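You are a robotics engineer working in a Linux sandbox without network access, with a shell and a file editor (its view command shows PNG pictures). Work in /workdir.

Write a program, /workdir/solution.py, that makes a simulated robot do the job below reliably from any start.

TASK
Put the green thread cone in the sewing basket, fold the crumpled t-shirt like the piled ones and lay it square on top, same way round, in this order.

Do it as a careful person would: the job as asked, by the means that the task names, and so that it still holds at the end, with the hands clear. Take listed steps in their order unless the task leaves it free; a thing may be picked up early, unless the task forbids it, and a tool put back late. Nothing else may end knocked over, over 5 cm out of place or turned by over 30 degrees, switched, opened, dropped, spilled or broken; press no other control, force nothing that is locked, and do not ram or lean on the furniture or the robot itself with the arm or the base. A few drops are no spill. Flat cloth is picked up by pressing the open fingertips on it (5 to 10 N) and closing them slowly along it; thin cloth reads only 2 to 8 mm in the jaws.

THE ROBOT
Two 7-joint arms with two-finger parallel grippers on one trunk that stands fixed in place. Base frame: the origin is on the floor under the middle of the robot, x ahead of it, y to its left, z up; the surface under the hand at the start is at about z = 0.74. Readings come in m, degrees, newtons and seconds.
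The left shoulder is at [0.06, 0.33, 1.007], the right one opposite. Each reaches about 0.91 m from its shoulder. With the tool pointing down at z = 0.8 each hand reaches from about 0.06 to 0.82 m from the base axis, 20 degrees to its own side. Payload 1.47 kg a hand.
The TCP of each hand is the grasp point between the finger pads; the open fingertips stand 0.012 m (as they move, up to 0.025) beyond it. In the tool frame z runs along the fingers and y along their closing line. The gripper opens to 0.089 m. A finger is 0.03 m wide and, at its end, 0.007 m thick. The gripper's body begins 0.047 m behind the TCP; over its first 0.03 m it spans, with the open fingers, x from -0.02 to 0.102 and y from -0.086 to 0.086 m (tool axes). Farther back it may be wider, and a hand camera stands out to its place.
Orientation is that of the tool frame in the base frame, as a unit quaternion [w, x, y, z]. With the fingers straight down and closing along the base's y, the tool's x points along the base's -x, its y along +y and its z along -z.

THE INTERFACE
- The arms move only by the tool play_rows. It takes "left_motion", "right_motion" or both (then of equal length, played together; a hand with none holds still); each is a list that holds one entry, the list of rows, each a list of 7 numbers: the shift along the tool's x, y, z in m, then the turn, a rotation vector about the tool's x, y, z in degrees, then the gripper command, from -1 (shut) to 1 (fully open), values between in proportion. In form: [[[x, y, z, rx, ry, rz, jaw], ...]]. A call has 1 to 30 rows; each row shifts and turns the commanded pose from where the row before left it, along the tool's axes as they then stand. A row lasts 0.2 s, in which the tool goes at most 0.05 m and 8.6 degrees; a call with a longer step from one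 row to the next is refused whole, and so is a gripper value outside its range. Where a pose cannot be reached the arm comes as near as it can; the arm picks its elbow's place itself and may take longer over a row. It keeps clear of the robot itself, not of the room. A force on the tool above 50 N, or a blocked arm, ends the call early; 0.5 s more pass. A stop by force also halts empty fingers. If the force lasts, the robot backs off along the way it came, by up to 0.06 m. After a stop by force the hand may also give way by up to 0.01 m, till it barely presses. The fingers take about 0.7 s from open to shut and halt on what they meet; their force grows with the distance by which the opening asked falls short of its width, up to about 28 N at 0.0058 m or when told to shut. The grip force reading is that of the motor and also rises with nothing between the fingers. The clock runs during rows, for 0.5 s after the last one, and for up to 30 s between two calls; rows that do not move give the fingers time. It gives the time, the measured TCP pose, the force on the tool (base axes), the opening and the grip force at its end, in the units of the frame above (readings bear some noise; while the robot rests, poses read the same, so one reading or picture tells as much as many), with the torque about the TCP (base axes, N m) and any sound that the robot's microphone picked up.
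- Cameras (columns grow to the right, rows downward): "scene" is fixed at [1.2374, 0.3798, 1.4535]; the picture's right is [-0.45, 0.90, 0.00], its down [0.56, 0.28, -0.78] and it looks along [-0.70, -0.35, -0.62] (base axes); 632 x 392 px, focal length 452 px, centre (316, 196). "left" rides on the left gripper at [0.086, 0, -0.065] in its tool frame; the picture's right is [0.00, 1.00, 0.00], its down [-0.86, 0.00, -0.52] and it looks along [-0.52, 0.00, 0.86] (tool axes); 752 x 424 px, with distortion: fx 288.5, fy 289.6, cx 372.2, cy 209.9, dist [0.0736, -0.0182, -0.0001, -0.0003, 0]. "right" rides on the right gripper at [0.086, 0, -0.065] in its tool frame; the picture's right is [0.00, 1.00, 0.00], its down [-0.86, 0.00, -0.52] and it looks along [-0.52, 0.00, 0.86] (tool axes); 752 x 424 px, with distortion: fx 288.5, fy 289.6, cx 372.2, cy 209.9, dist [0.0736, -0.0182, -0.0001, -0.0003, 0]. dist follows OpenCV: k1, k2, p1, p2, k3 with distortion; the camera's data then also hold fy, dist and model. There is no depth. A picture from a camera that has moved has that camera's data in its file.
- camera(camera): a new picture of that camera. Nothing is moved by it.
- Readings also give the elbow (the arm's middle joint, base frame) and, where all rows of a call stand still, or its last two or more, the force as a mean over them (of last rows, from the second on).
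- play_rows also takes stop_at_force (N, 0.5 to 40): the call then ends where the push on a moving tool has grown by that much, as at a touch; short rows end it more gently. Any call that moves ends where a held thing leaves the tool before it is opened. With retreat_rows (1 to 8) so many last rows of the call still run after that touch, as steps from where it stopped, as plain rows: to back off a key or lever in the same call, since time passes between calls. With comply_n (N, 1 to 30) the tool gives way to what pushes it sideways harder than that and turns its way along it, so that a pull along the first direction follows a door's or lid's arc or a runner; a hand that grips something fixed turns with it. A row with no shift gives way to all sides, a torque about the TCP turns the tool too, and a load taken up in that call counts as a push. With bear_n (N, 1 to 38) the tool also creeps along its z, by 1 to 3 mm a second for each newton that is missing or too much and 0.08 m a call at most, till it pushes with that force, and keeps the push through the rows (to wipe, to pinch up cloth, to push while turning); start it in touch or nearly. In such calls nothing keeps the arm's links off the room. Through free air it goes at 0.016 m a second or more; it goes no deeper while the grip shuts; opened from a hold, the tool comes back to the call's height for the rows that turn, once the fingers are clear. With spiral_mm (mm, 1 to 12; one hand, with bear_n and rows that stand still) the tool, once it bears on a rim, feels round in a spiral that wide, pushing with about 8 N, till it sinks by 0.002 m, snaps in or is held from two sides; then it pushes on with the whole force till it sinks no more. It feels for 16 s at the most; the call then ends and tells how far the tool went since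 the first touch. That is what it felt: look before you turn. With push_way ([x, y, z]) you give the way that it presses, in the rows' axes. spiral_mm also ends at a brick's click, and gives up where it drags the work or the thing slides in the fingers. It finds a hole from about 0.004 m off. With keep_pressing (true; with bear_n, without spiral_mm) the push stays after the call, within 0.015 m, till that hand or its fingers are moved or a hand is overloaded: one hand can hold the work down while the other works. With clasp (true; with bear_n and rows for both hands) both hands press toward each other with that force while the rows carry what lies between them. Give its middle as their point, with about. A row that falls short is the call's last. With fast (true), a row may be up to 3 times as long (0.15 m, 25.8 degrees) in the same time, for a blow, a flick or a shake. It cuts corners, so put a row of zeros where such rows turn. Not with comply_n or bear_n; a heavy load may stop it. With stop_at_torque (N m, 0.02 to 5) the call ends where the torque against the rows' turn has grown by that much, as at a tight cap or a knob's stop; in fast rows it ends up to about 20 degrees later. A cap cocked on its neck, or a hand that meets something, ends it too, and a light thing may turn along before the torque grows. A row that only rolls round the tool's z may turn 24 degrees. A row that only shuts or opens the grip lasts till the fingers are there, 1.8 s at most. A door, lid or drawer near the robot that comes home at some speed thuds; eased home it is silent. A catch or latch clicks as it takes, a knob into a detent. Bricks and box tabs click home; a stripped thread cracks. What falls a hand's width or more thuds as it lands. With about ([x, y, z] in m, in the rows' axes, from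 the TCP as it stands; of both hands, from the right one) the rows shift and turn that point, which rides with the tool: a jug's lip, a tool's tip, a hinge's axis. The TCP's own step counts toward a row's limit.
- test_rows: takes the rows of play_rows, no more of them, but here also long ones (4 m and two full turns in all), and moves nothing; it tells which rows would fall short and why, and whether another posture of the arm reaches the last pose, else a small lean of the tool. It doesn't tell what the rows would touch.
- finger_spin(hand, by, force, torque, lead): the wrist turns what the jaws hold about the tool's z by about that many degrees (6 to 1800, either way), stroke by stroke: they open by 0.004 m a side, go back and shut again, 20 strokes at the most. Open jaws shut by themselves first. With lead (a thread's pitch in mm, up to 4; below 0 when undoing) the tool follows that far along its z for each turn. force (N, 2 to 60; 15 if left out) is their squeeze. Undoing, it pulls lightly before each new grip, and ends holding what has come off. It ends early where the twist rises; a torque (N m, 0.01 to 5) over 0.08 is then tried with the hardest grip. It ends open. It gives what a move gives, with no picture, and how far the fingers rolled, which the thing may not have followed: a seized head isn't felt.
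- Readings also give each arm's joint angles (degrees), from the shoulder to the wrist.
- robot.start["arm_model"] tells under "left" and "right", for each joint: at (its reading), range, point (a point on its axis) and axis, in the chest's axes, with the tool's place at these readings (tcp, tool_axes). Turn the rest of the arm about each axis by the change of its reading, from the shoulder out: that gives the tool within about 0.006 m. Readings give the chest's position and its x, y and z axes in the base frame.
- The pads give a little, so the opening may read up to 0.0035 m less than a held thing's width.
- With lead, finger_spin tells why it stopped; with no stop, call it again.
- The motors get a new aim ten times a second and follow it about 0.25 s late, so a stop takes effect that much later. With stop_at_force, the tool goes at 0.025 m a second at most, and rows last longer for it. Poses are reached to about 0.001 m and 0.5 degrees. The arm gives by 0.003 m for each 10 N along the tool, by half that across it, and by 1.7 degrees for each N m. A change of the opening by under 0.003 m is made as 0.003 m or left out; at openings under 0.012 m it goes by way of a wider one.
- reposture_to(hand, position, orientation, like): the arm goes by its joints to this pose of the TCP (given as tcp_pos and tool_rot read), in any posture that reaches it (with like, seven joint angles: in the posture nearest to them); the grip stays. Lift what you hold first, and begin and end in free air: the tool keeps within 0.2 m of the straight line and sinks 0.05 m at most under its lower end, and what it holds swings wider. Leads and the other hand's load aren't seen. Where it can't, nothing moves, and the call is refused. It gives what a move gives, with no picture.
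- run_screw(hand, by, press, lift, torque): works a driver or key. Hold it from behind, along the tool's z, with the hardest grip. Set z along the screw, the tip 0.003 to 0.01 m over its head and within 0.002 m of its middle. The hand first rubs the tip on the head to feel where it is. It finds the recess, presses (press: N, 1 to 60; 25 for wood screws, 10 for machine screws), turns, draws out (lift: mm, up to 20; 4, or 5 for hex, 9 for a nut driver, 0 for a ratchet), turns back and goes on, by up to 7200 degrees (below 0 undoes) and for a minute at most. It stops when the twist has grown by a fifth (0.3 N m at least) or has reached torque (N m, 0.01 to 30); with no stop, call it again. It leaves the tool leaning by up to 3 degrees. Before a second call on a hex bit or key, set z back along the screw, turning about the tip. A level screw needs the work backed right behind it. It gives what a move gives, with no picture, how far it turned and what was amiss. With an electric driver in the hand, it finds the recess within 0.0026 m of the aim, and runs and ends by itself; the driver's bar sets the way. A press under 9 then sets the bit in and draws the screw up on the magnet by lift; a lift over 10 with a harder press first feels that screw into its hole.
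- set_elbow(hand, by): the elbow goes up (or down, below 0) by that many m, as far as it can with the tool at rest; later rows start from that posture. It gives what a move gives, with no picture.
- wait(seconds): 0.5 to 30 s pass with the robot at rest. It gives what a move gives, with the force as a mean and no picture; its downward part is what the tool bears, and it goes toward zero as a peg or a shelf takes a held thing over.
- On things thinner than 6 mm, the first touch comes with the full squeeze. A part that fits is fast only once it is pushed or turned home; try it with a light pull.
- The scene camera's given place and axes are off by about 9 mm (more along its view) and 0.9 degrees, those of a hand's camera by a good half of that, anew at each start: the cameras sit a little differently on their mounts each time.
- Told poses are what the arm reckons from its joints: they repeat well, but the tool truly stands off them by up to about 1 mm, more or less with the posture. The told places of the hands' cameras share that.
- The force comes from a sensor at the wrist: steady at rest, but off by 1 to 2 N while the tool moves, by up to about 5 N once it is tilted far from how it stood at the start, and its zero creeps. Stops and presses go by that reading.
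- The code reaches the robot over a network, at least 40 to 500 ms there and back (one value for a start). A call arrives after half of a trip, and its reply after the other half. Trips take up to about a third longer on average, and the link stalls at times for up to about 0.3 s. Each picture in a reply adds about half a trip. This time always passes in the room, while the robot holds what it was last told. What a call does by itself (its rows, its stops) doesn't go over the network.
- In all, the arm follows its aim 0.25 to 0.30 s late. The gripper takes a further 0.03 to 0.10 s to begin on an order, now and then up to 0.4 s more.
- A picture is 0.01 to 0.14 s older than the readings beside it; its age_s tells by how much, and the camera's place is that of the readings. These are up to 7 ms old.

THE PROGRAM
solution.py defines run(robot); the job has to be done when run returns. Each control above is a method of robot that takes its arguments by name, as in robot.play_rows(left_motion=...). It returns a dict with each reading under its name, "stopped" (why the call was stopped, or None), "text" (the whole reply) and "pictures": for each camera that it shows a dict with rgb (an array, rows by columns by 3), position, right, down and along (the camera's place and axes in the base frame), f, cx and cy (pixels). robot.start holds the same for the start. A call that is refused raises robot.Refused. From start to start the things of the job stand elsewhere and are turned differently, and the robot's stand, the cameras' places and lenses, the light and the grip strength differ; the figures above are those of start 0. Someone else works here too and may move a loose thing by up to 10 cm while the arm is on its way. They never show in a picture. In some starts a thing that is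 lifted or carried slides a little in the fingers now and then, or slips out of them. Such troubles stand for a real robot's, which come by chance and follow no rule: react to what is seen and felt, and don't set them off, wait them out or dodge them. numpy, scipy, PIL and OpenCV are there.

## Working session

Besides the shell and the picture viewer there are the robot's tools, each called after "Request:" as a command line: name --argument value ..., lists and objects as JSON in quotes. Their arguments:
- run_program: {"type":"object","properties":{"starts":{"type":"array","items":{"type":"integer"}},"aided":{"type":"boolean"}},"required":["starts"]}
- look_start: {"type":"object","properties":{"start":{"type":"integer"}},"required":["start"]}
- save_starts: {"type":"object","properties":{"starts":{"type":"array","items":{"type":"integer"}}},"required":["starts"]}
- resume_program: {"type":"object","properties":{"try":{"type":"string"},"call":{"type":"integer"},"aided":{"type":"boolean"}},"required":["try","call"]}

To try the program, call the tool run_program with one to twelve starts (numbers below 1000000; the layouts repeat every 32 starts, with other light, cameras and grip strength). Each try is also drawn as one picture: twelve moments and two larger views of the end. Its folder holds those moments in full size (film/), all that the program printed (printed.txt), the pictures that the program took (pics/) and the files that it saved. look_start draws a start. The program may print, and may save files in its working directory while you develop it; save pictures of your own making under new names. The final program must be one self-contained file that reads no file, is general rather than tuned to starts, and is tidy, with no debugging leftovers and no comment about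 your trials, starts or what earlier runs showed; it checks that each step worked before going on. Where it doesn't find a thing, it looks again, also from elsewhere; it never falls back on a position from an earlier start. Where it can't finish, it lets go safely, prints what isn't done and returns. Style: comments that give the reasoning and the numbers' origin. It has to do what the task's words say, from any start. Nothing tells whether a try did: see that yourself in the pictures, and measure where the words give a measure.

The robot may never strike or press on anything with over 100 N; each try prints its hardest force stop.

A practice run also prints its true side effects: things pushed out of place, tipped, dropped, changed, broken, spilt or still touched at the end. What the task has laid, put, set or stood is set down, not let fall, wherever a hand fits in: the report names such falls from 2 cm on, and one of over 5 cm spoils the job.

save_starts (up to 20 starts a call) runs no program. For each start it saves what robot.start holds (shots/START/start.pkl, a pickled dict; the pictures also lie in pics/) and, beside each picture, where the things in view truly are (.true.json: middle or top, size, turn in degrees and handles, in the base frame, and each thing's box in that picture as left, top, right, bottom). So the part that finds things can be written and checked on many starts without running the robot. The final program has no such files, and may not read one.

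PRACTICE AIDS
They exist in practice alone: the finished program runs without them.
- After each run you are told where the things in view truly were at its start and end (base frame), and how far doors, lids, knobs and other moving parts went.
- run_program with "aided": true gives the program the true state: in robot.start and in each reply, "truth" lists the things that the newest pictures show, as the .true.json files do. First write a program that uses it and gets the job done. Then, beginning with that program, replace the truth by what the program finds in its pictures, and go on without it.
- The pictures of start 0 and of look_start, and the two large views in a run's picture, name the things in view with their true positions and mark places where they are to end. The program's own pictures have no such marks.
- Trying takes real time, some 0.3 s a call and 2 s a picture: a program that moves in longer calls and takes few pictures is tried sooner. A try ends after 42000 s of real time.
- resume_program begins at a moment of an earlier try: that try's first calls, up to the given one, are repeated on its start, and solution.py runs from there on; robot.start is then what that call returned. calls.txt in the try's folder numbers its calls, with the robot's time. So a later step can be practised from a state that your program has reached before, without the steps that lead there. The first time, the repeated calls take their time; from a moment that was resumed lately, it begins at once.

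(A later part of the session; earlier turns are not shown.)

```bash
cd /workdir; grep -n "log(" solution.py; cat runs/050_*/printed.txt; python3 dev/tf.py 050 448 449 450 451 453 455 456 457 459 464 465 475 | paste - -; cat dev/tf.py | head -50
```

```text
497:        grains = [grey - blurred(grey) for grey in (np.log(rgb.sum(2) + 30.0) for rgb in maps)]
448 t= 434 over: crease -0.001 collar 0.024 right 0.006 left 0.001 dot [ 0.023 -0.006] far [0.032 0.038] all [0.032 0.038] slid 0.23	     curl cm2 [0.0, 0.0, 0.0]
449 t= 456 over: crease 0.013 collar 0.004 right 0.007 left 0.009 dot [-0.003  0.014] far [0.028 0.036] all [0.034 0.04 ] slid 0.00	     curl cm2 [0.0, 0.0, 0.0]
450 t= 452 over: crease 0.005 collar 0.006 right 0.007 left 0.009 dot [ 0.004 -0.006] far [0.029 0.035] all [0.033 0.039] slid 0.06	     curl cm2 [1.2, 0.2, 0.0]
451 t= 441 over: crease 0.007 collar 0.026 right 0.004 left 0.020 dot [0.023 0.005] far [0.028 0.034] all [0.028 0.034] slid 0.16	     curl cm2 [0.2, 0.2, 0.2]
451 t= 471 over: crease 0.004 collar 0.030 right 0.006 left 0.021 dot [0.029 0.006] far [0.026 0.034] all [0.028 0.034] slid 0.16	     curl cm2 [0.0, 0.0, 0.0]
451 t= 503 over: crease 0.001 collar 0.032 right 0.008 left 0.024 dot [0.035 0.005] far [0.026 0.032] all [0.028 0.034] slid 0.16	     curl cm2 [0.0, 0.0, 0.0]
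451 t= 847 over: crease 0.009 collar 0.014 right 0.002 left 0.001 dot [ 0.008 -0.012] far [0.026 0.036] all [0.032 0.038] slid 0.15	     curl cm2 [0.0, 0.0, 0.0]
453 t= 453 over: crease 0.002 collar -0.007 right 0.009 left 0.008 dot [0.01  0.007] far [0.027 0.039] all [0.033 0.039] slid 0.05	     curl cm2 [0.0, 0.0, 0.0]
455 t= 509 over: crease -0.009 collar 0.021 right 0.028 left -0.006 dot [ 0.038 -0.004] far [0.031 0.033] all [0.031 0.037] slid 0.01	     curl cm2 [0.0, 0.0, 0.0]
455 t= 540 over: crease -0.007 collar 0.024 right 0.027 left -0.005 dot [ 0.041 -0.002] far [0.029 0.033] all [0.031 0.037] slid 0.01	     curl cm2 [0.0, 0.0, 0.0]
455 t= 570 over: crease -0.007 collar 0.022 right 0.027 left -0.004 dot [ 0.043 -0.003] far [0.027 0.033] all [0.029 0.037] slid 0.01	     curl cm2 [0.0, 0.0, 0.0]
455 t= 991 over: crease -0.001 collar -0.004 right 0.004 left 0.004 dot [0.005 0.006] far [0.027 0.033] all [0.031 0.037] slid 0.02	     curl cm2 [0.0, 0.0, 0.0]
456 t= 478 over: crease -0.002 collar -0.007 right 0.008 left -0.001 dot [-0.002 -0.004] far [0.026 0.032] all [0.03  0.042] slid 0.00	     curl cm2 [0.0, 0.0, 0.0]
457 t= 420 over: crease 0.000 collar 0.006 right 0.010 left 0.013 dot [0.009 0.007] far [0.028 0.038] all [0.032 0.04 ] slid 0.12	     curl cm2 [0.5, 0.4, 0.0]
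459 t= 485 over: crease 0.010 collar 0.004 right 0.018 left 0.006 dot [0.003 0.001] far [0.028 0.032] all [0.03  0.036] slid 0.00	     curl cm2 [0.0, 0.0, 0.0]
464 t= 438 over: crease 0.031 collar 0.003 right 0.012 left 0.004 dot [-0.     0.006] far [0.026 0.036] all [0.032 0.038] slid 0.00	     curl cm2 [0.0, 0.0, 0.0]
464 t= 468 over: crease 0.031 collar 0.003 right 0.007 left 0.004 dot [0.002 0.004] far [0.026 0.036] all [0.03  0.038] slid 0.00	     curl cm2 [0.2, 0.2, 0.2]
464 t= 495 over: crease 0.031 collar 0.003 right 0.013 left 0.004 dot [0.002 0.004] far [0.026 0.034] all [0.03  0.038] slid 0.00	     curl cm2 [0.0, 0.0, 0.0]
464 t= 910 over: crease 0.009 collar 0.016 right 0.016 left 0.008 dot [ 0.014 -0.001] far [0.03  0.034] all [0.03  0.038] slid 0.00	     curl cm2 [0.0, 0.0, 0.0]
465 t= 572 over: crease 0.010 collar 0.018 right 0.006 left 0.017 dot [0.025 0.012] far [0.029 0.035] all [0.031 0.037] slid 0.07	     curl cm2 [0.0, 0.0, 0.0]
465 t= 607 over: crease -0.011 collar 0.022 right 0.006 left 0.019 dot [0.031 0.01 ] far [0.029 0.035] all [0.029 0.035] slid 0.07	     curl cm2 [0.0, 0.0, 0.0]
465 t= 644 over: crease -0.009 collar 0.023 right 0.006 left 0.019 dot [0.031 0.01 ] far [0.029 0.035] all [0.029 0.035] slid 0.07	     curl cm2 [0.0, 0.0, 0.0]
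465 t=1177 over: crease 0.008 collar 0.006 right 0.005 left -0.007 dot [-0.002  0.002] far [0.027 0.033] all [0.031 0.041] slid 0.07	     curl cm2 [0.0, 0.0, 0.0]
475 t= 420 over: crease 0.008 collar 0.013 right 0.018 left -0.002 dot [ 0.02  -0.003] far [0.031 0.041] all [0.033 0.039] slid 0.00	     curl cm2 [0.8, 0.0, 0.0]
# usage: tf.py run starts... : for tidy runs; replays calibration offline, measures the last stereo inspection(s) of the stack
import sys,glob,os,json
exec(''.join(open(f).read() for f in sorted(glob.glob('src/[a-d]_*.py'))))
def load(f):
    p=json.load(open(f[:-4]+'.json')); p['rgb']=cv2.imread(f)[:,:,::-1].copy(); return p
def crop(m,fr,sc=1.5):
    r,c=np.mgrid[:int(160*sc),:int(136*sc)]
    xy=fr.place(np.stack([0.16-r*CELL/sc,0.136-c*CELL/sc],-1))
    return cv2.remap(m,to_cell(xy).astype(np.float32),None,cv2.INTER_LINEAR)
rows=[]
for n in sys.argv[2:]:
    d=f'runs/{sys.argv[1]}_start{n}'
    fs=[f for f in sorted(glob.glob(d+'/pics/*.png'),key=lambda f:int(os.path.basename(f).split('_')[0])) if '/000_' not in f]
    calls=[l.split() for l in open(d+'/calls.txt') if l.strip().endswith('camera')]
    assert len(calls)==len(fs),(len(calls),len(fs))
    T=[float(c[1]) for c in calls]
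    b=Bench.__new__(Bench); b.table=0.74; b.pile_level=0.775; b.pile=None
    P=[load(f) for f in fs]; right=[i for i,f in enumerate(fs) if 'right' in f]
    k=0
    while not b.see_pile(View(P[right[k]])): k+=1
    dot=np.r_[b.pile.dot,b.pile_level]; seen=[]
    for i in right[k+1:k+8]:
        v=View(P[i]); px=v.spot(RED,dot,0.04)
        if px is not None: seen.append((v,px))
    def misses(x):
        for v,_ in seen: v.mount(x[:6])
        return np.r_[np.ravel([v.pixels(x[6:])-p for v,p in seen])/0.5,x[:3]/0.005,x[3:6]/0.01,(x[6:]-dot)/0.02]
    x=least_squares(misses,np.r_[np.zeros(6),dot],loss='soft_l1',x_scale=0.01).x; fix=x[:6]; lv=b.pile_level=x[8]
    b.see_pile(View(P[right[k+8]],fix)); home=b.pile
    pos=[View(p).places([(372.2,134)],0.74)[0] for p in P]
    tri=[i for i in range(right[k+9],len(P)-2) if T[i]>200 and T[i+2]-T[i]<14 and 0.07<pos[i][1]-pos[i+1][1]<0.135 and 0.07<pos[i+1][1]-pos[i+2][1]<0.135]
    inside={j for i in tri for j in (i,i+1,i+2)}
    row=[]
    for t in tri:
        j=t-1
        while j in inside or j not in right or not b.see_pile(View(P[j],fix)): j-=1
        pile=b.pile; fr=pile.frame
        h,rgb=relief([View(p,fix) for p in P[t:t+3]],pile.centre,np.arange(0.736,lv+0.08,0.002))
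        o=min(patches(rgb,YELLOW,0.02),key=lambda o:dist(middle(o),pile.centre)); dt=mark_on(rgb,o,RED,15)
        loc=fr.local(o); far=h[filled(rectangle(fr.place((0.065,0)),fr.up,0.06,pile.width-0.04))]-lv; al=h[filled(rectangle(fr.origin,fr.up,pile.length-0.03,pile.width-0.04))]-lv
        print(n,'t=%4.0f'%T[t],'over: crease %.3f collar %.3f right %.3f left %.3f'%(-loc[:,0].min()-pile.length/2,loc[:,0].max()-pile.length/2,-loc[:,1].min()-pile.width/2,loc[:,1].max()-pile.width/2),
          'dot',dt is not None and (fr.local(dt)-fr.local(pile.dot)).round(3),'far',np.percentile(far,[50,95]).round(3),'all',np.percentile(al,[50,95]).round(3),'slid %.2f'%dist(pile.centre,home.centre))
        z=filled(rectangle(fr.place((0.09,0)),fr.up,0.06,pile.width-0.04))&morph(filled(o),cv2.MORPH_ERODE,0.004); print('     curl cm2',[round(float(((h-lv>t)&z).sum()*0.04),1) for t in (0.04,0.045,0.05)])
        col=cv2.applyColorMap(np.clip((h-lv+0.015)/0.07*255,0,255).astype(np.uint8),cv2.COLORMAP_JET)
        a,c=crop(rgb[:,:,::-1].copy(),fr),crop(col,fr); cv2.putText(a,'%s'%n,(2,11),0,0.42,(0,0,0),1,cv2.LINE_AA)
        row=[crop(View(P[j],fix).map(lv)[:,:,::-1].copy(),fr),a,c]
    if row: rows.append(np.hstack(row))
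rows+=[rows[0]*0]*(len(rows)%2)
cv2.imwrite('dev/v.png',np.vstack([np.hstack(rows[i:i+2]) for i in range(0,len(rows),2)]))
```

View /workdir/dev/v.png

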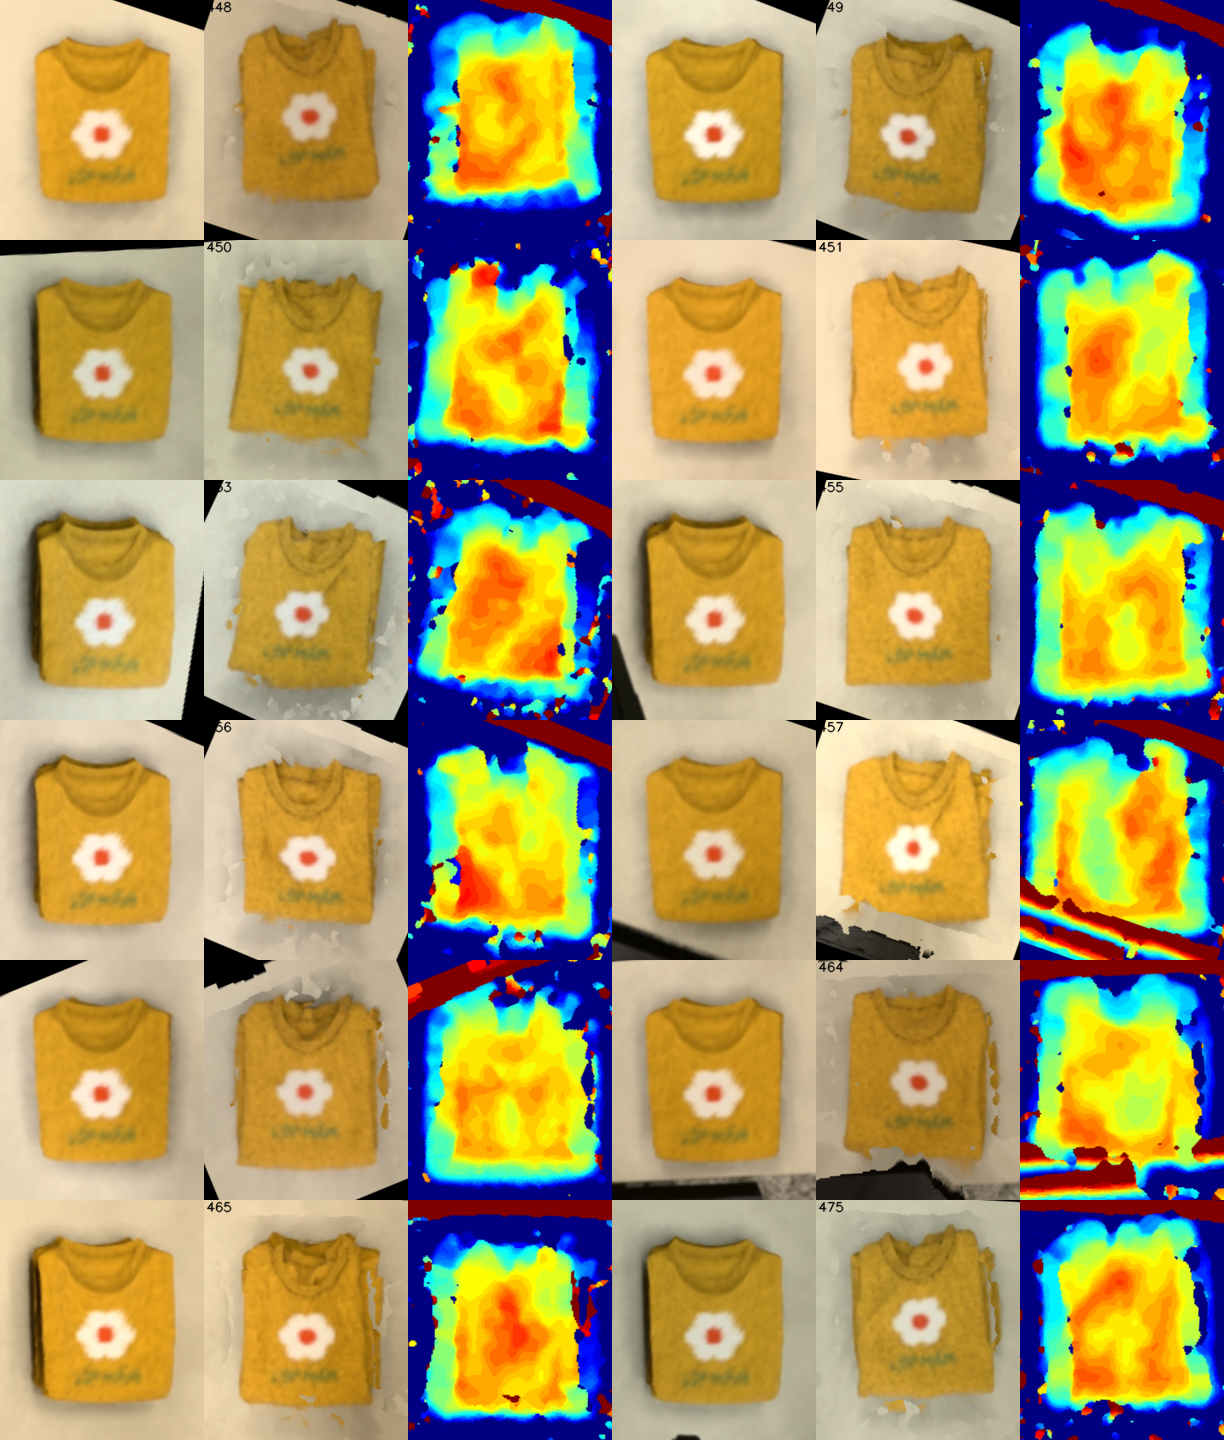

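```bash
cd /workdir; cat dev/close.py | head -20; cat dev/cone_sheet.py | head -30; python3 dev/close.py 050 448:440 449:462 453:459 457:426 450:458 475:426; python3 dev/cone_sheet.py 050 448 449 450 451 453 455 456 457 459 464 465 475
```

```text
import sys,glob,os,cv2,numpy as np
ims=[]
for a in sys.argv[2:]:
    n,t=a.split(':'); d=f'runs/{sys.argv[1]}_start{n}'
    fs=[f for f in sorted(glob.glob(d+'/pics/*.png'),key=lambda f:int(os.path.basename(f).split('_')[0])) if '/000_' not in f]
    T=[float(l.split()[1]) for l in open(d+'/calls.txt') if l.strip().endswith('camera')]
    i=int(np.argmin(np.abs(np.array(T)-float(t))))+1
    im=cv2.resize(cv2.imread(fs[i])[20:270,250:500],None,fx=1.4,fy=1.4,interpolation=cv2.INTER_CUBIC); cv2.putText(im,n,(2,14),0,0.5,(0,0,255),1); ims.append(im)
ims+=[ims[0]*0]*(-len(ims)%4)
cv2.imwrite('dev/s2.png',np.vstack([np.hstack(ims[i:i+4]) for i in range(0,len(ims),4)]))
# pictures from the end of the survey to the first picture of the spreading, one row a start
import sys,glob,os,cv2,numpy as np
rows=[]
for n in sys.argv[2:]:
    d=f'runs/{sys.argv[1]}_start{n}'
    fs=[f for f in sorted(glob.glob(d+'/pics/*.png'),key=lambda f:int(os.path.basename(f).split('_')[0])) if '/000_' not in f]
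    T=[float(l.split()[1]) for l in open(d+'/calls.txt') if l.strip().endswith('camera')]
    ims=[]
    for f,t in list(zip(fs,T))[13:27]:
        im=cv2.resize(cv2.imread(f)[:,140:610],(106,96),interpolation=cv2.INTER_AREA); cv2.putText(im,'%s %.0f'%(n,t),(2,10),0,0.35,(0,0,255),1,cv2.LINE_AA); ims.append(im)
    rows.append(np.hstack(ims))
cv2.imwrite('dev/s1.png',np.vstack(rows))Traceback (most recent call last):
  File "/workdir/dev/close.py", line 8, in <module>
    im=cv2.resize(cv2.imread(fs[i])[20:270,250:500],None,fx=1.4,fy=1.4,interpolation=cv2.INTER_CUBIC); cv2.putText(im,n,(2,14),0,0.5,(0,0,255),1); ims.append(im)
                             ~~^^^
IndexError: list index out of range
```

View /workdir/dev/s2.png

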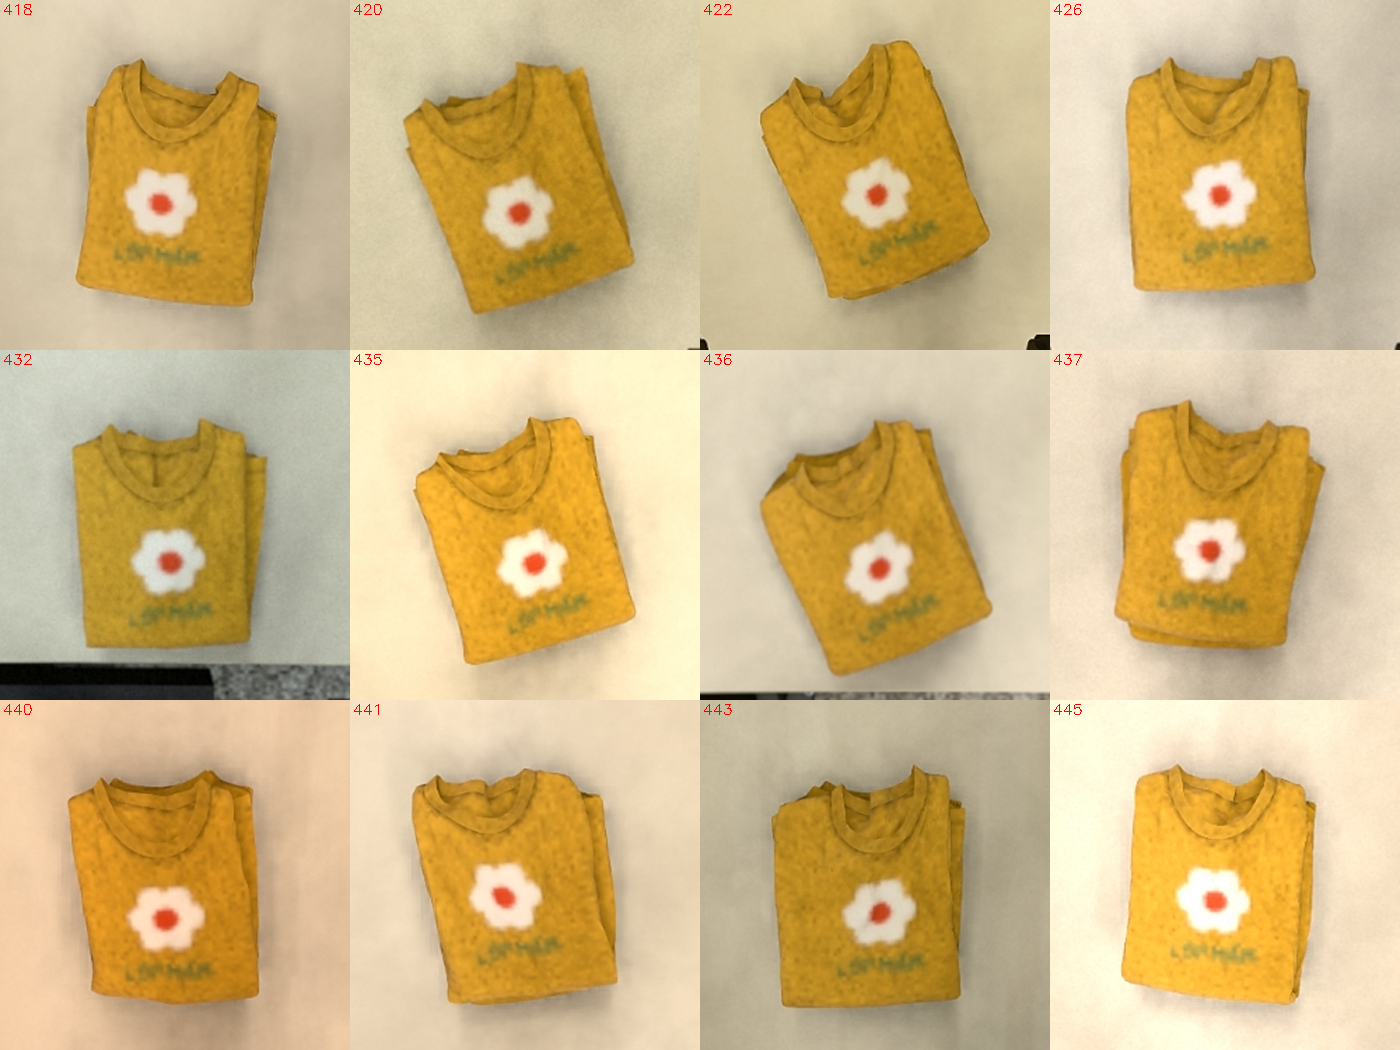

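View /workdir/dev/s1.png

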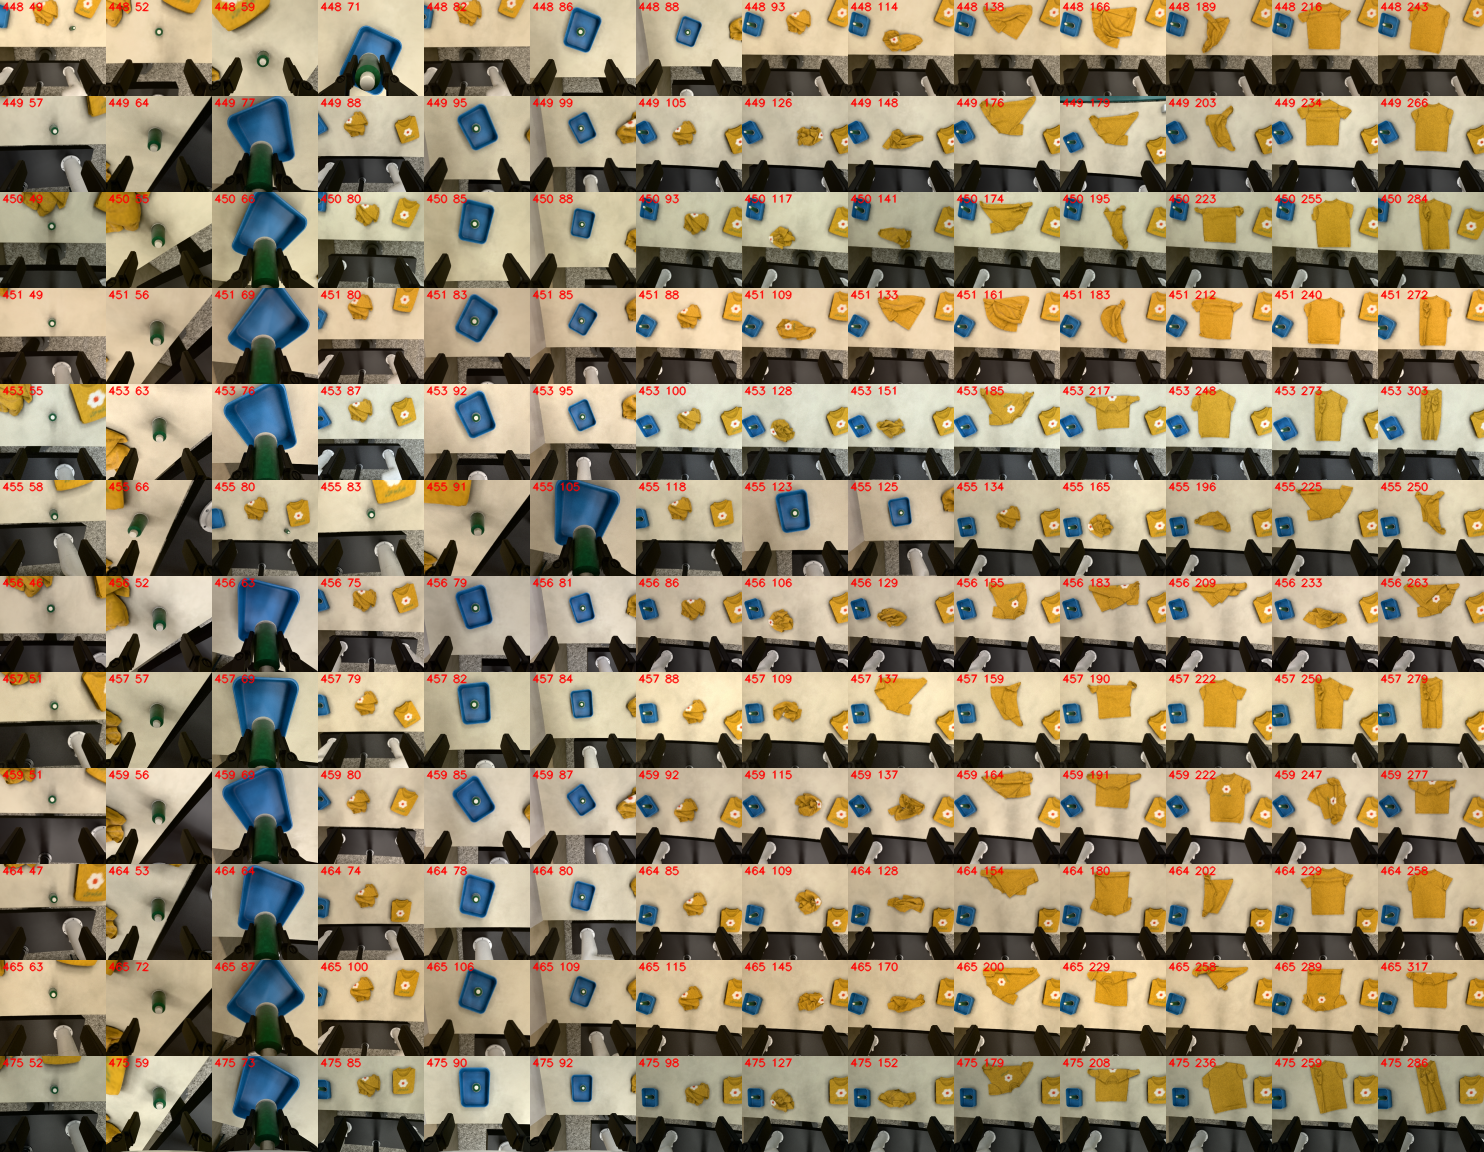

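```bash
cd /workdir; rm dev/s2.png; python3 dev/close.py 050 448:434 449:456 450:452 451:847 453:453 455:991 456:478 457:420 459:485 464:910 465:1177 475:420; ls -l dev/s2.png; sed -n 60,110p runs/050_start455/calls.txt | paste - - - - -
```

```text
-rw-r--r-- 1 agent agent 1681227 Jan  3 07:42 dev/s2.png
60 79.8 s camera	61 80.2 s test_rows	62 83.2 s play_rows	63 83.4 s camera	64 83.9 s test_rows
65 89.0 s play_rows	66 90.9 s reposture_to	67 91.1 s camera	68 92.4 s play_rows	69 95.9 s play_rows
70 97.8 s play_rows	71 104.7 s play_rows	72 105.0 s camera	73 107.2 s play_rows	74 109.4 s play_rows
75 112.0 s play_rows	76 112.2 s test_rows	77 115.7 s play_rows	78 117.7 s reposture_to	79 117.9 s camera
80 118.3 s test_rows	81 121.1 s play_rows	82 122.5 s reposture_to	83 122.7 s camera	84 123.1 s test_rows
85 125.1 s play_rows	86 125.3 s camera	87 125.7 s test_rows	88 128.7 s play_rows	89 130.2 s reposture_to
90 131.7 s reposture_to	91 133.8 s play_rows	92 134.0 s camera	93 135.0 s test_rows	94 138.8 s play_rows
95 140.2 s reposture_to	96 140.5 s test_rows	97 142.4 s play_rows	98 143.9 s play_rows	99 145.3 s play_rows
100 152.8 s play_rows	101 153.9 s play_rows	102 156.8 s play_rows	103 157.1 s test_rows	104 160.0 s play_rows
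105 161.5 s reposture_to	106 163.0 s reposture_to	107 165.1 s play_rows	108 165.3 s camera	109 166.2 s test_rows
110 169.9 s play_rows				
```

View /workdir/dev/s2.png

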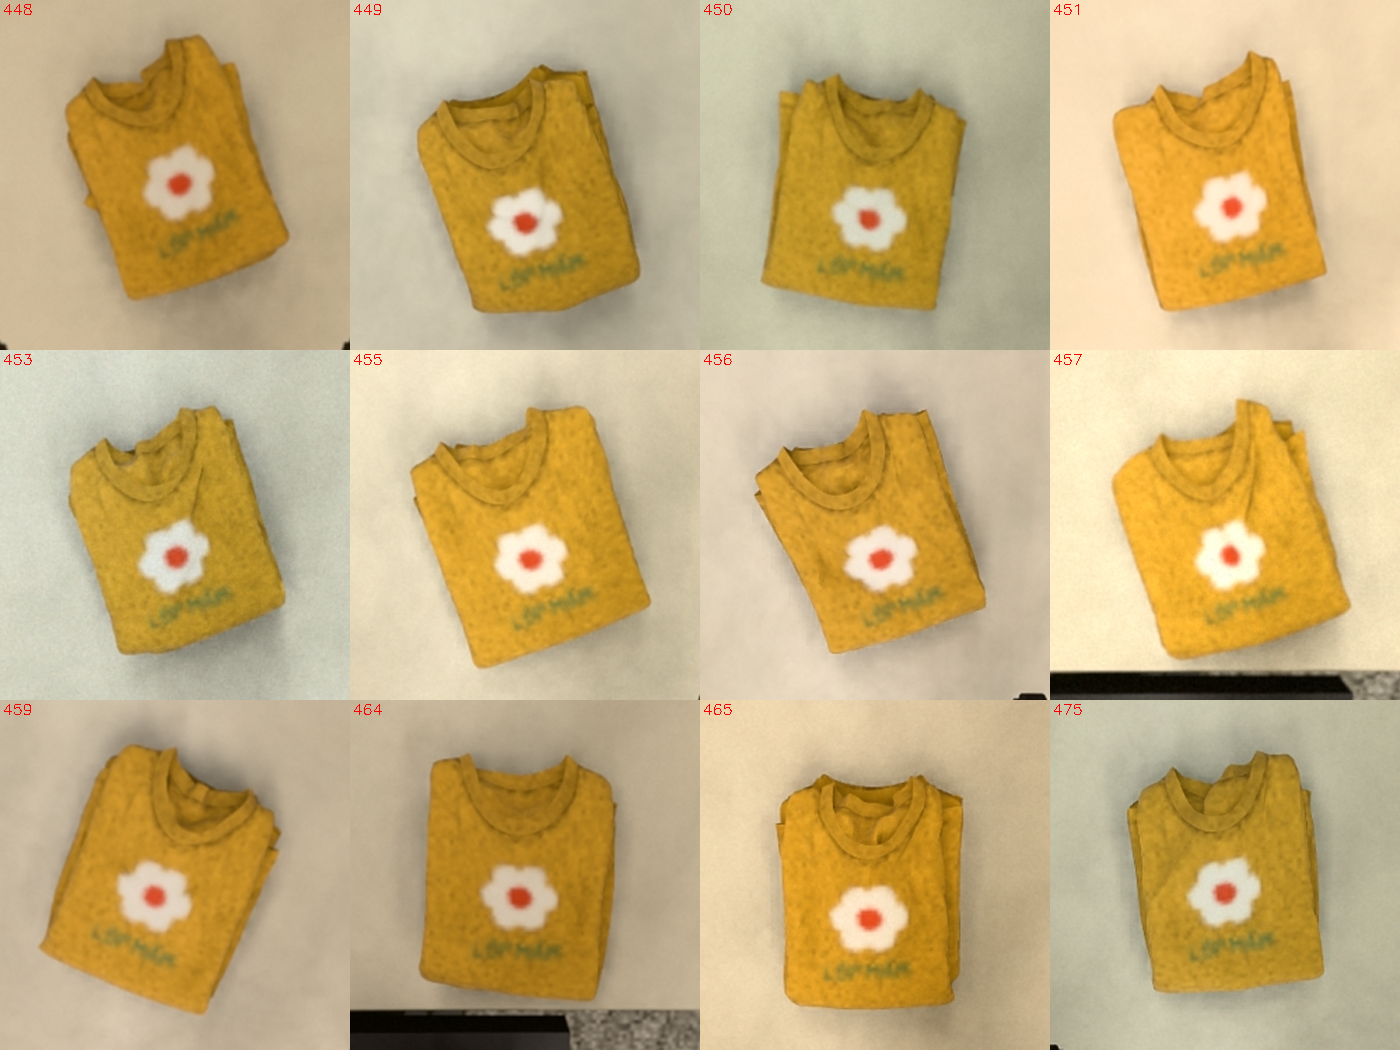

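```bash
cd /workdir; sed -n 48,60p runs/050_start455/calls.txt | paste - - - - -; cat src/e_*.py | sed -n 1,140p
```

```text
48 58.5 s camera	49 58.9 s test_rows	50 64.2 s play_rows	51 66.0 s reposture_to	52 66.3 s camera
53 67.8 s play_rows	54 69.8 s reposture_to	55 72.1 s play_rows	56 74.4 s reposture_to	57 74.7 s test_rows
58 77.4 s play_rows	59 79.6 s reposture_to	60 79.8 s camera		


# ------------------------------------------------------------------ the cone

class ConeJob:
    def __init__(self, bench):
        self.bench, self.arms = bench, bench.arms
        self.shirt = bench.look_at_cloth(height=0.02)

    def see(self, view):
        """Place of the cone in a picture, and its way if it looks long from there; or None."""
        bench = self.bench
        # There are green things about the room too; only the table's stretch from pile to basket counts.
        low = (bench.edge - 0.03, bench.pile.outline[:, 1].min() - 0.1)
        high = (bench.edge + 0.7, bench.basket[:, 1].max() + 0.1)
        for blob in blobs(balanced(view.rgb), GREEN, 40):
            # Its foot mirrors the table, so the green is that of the upper part, about 0.05 m up.
            places = view.places(blob, bench.table + 0.05)
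            centre, way, length, width = box_around(places)
            # That part is 0.035 m across and, from the side, 0.07 m long; the shirts' lettering is thinner.
            if 0.022 < width < 0.075 and length < 0.17 and (low < centre).all() and (centre < high).all():
                return places.mean(0), way if length > 1.35 * width else None
        return None

    def find(self):
        """Search the table, then look straight down on the cone: only a lying one looks long from there."""
        bench = self.bench
        for shift in ((-0.08, -0.1), (0.0, 0.3), (0.0, -0.4), (0.2, 0.0), (-0.2, 0.0)):
            place = bench.centre + shift
            found = self.see(bench.look(nearer_hand(place), place, 0.66))
            for _ in range(3):
                if found is None:
                    break
                place = found[0]
                found = self.see(bench.look(nearer_hand(place), place, 0.36))
                if found and dist(found[0], place) < 0.025:
                    return found
        raise Trouble("the thread cone is not to be seen")

    def grips(self, hand, xy, way):
        """Grips round the middle of a standing cone or across a lying one, with the fingers clear of the shirt."""
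        bench = self.bench

        def on_shirt(s):
            return max(depth_in(self.shirt.outline, p) for p in hand_points(s)[:4]) > -0.005

        along, height, slack = (xy - SHOULDER[hand][:2], 0.022, 90) if way is None else (way, 0.008, 30)
        # The narrower opening, 0.01 m over the cone's foot, is for when there is little room beside it.
        options = [s for gap in (0.075, 0.058)
                   for _, s in bench.grips(hand, xy, perp(along), gap, bench.table + height, slack)]
        return sorted((s for s in options if np.linalg.norm(s[LEAN]) <= 30), key=on_shirt)

    def setting_down(self, hand, grip, xy, goal):
        """The grip carried from xy to a goal. It may turn about the vertical only, so the cone stays upright."""
        options = []
        for turn in range(-120, 121, 15):
            frame = Frame(goal, turn)
            s = changed(grip, xy=frame.place(grip[XY] - xy), yaw=grip[YAW] + turn, lean=frame.turned(grip[LEAN]))
            if all(reachable(hand, changed(s, z=s[Z] + lift)) for lift in (0.0, 0.09)) and yaw_strain(hand, s) < 140:
                options.append(s)
        return min(options, key=lambda s: yaw_strain(hand, s), default=None)

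    def plan(self, xy, way):
        """Hand, grip and goal: the basket if one hand reaches both, else a free place that both hands reach."""
        bench = self.bench
        goals = [middle(bench.basket)]
        between = [np.array([x, y]) for x in np.arange(bench.edge + 0.06, 0.62, 0.02)
                   for y in np.arange(-0.2, 0.3, 0.02)]
        things = [outline for outline, _ in bench.obstacles()] + [self.shirt.outline]
        between = [p for p in between if max(depth_in(outline, p) for outline in things) < -0.055]
        goals += sorted(between, key=lambda p: max(dist(p, SHOULDER[h][:2]) for h in HANDS))[:5]
        for goal in goals:
            for hand in HANDS:
                for grip in self.grips(hand, xy, way)[:6]:
                    high = changed(grip, z=grip[Z] + 0.09)
                    if reachable(hand, high) and self.setting_down(hand, grip, xy, goal) is not None:
                        return hand, grip, goal
        raise Trouble("the thread cone is out of reach")

    def carry(self, xy, way):
        bench, arms = self.bench, self.arms
        hand, grip, goal = self.plan(xy, way)
        into_basket = depth_in(bench.basket, goal) > 0
        # 0.09 m takes the fingertips over the cone, and the cone's foot over the heap and the basket's rim.
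        above = changed(grip, z=grip[Z] + 0.09)
        bench.go_alone(hand, above)
        found = self.see(bench.view(hand))
        if found is None or dist(found[0], xy) > 0.022:
            raise Trouble("the thread cone has moved")
        arms.move(step=0.03, **{hand: [changed(grip, z=grip[Z] + 0.07)]})
        if arms.move(touch=8.0, **{hand: [grip]}):
            raise Trouble("the fingers met something on their way down")
        arms.move(**{hand: [changed(grip, gap=0.0)]})
        if arms.width(hand) < 0.015:
            raise Trouble("the hand missed the thread cone")
        down = self.setting_down(hand, changed(grip, gap=0.0), xy, goal)
        arms.move(step=0.03, **{hand: [changed(above, gap=0.0), changed(down, z=above[Z])]})
        if into_basket:
            self.follow_basket(hand, down)
            down = changed(down, xy=arms.at[hand][XY])
        if arms.width(hand) < 0.015:
            raise Trouble("the thread cone slipped out of the fingers")
        arms.move(step=0.02, **{hand: [changed(down, z=down[Z] + 0.03)]})
        arms.move(touch=3.0, **{hand: [changed(down, z=down[Z] - 0.012)]})
        loose = changed(arms.at[hand], gap=arms.width(hand) + 0.025)
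        arms.move(step=0.03, **{hand: [loose] * 3 + [changed(loose, z=above[Z] + 0.01)]})

    def follow_basket(self, hand, down):
        """From above the basket: see that it is still there, and go after it if it isn't."""
        bench, was = self.bench, middle(self.bench.basket)
        view = bench.view(hand)
        parts = blobs(view.rgb, BLUE, 300)
        if parts:
            seen = box_around(view.places(np.vstack(parts), bench.table + BASKET_HEIGHT))[0]
            # The fingers hide its near part, which shifts what is seen of it by up to 0.03 m.
            if dist(seen, was) > 0.035:
                bench.basket = bench.basket + seen - was
                self.arms.move(step=0.03, **{hand: [changed(self.arms.at[hand], xy=down[XY] + seen - was)]})

    def run(self):
        bench = self.bench
        for _ in range(14):
            try:
                xy, way = self.find()
                if depth_in(bench.basket, xy) > -0.1:
                    bench.see_basket(bench.look("left", middle(bench.basket), 0.5))
                if depth_in(bench.basket, xy) > 0.015:
                    return
                self.carry(xy, way)
            except Trouble:
                bench.let_go()
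        raise Trouble("the thread cone is not in the basket")
```

```bash
cd /workdir; python3 dev/close.py 050 451:441 451:503 455:509 455:570 464:438 464:495 465:572 465:644
```

```text
(no output)
```

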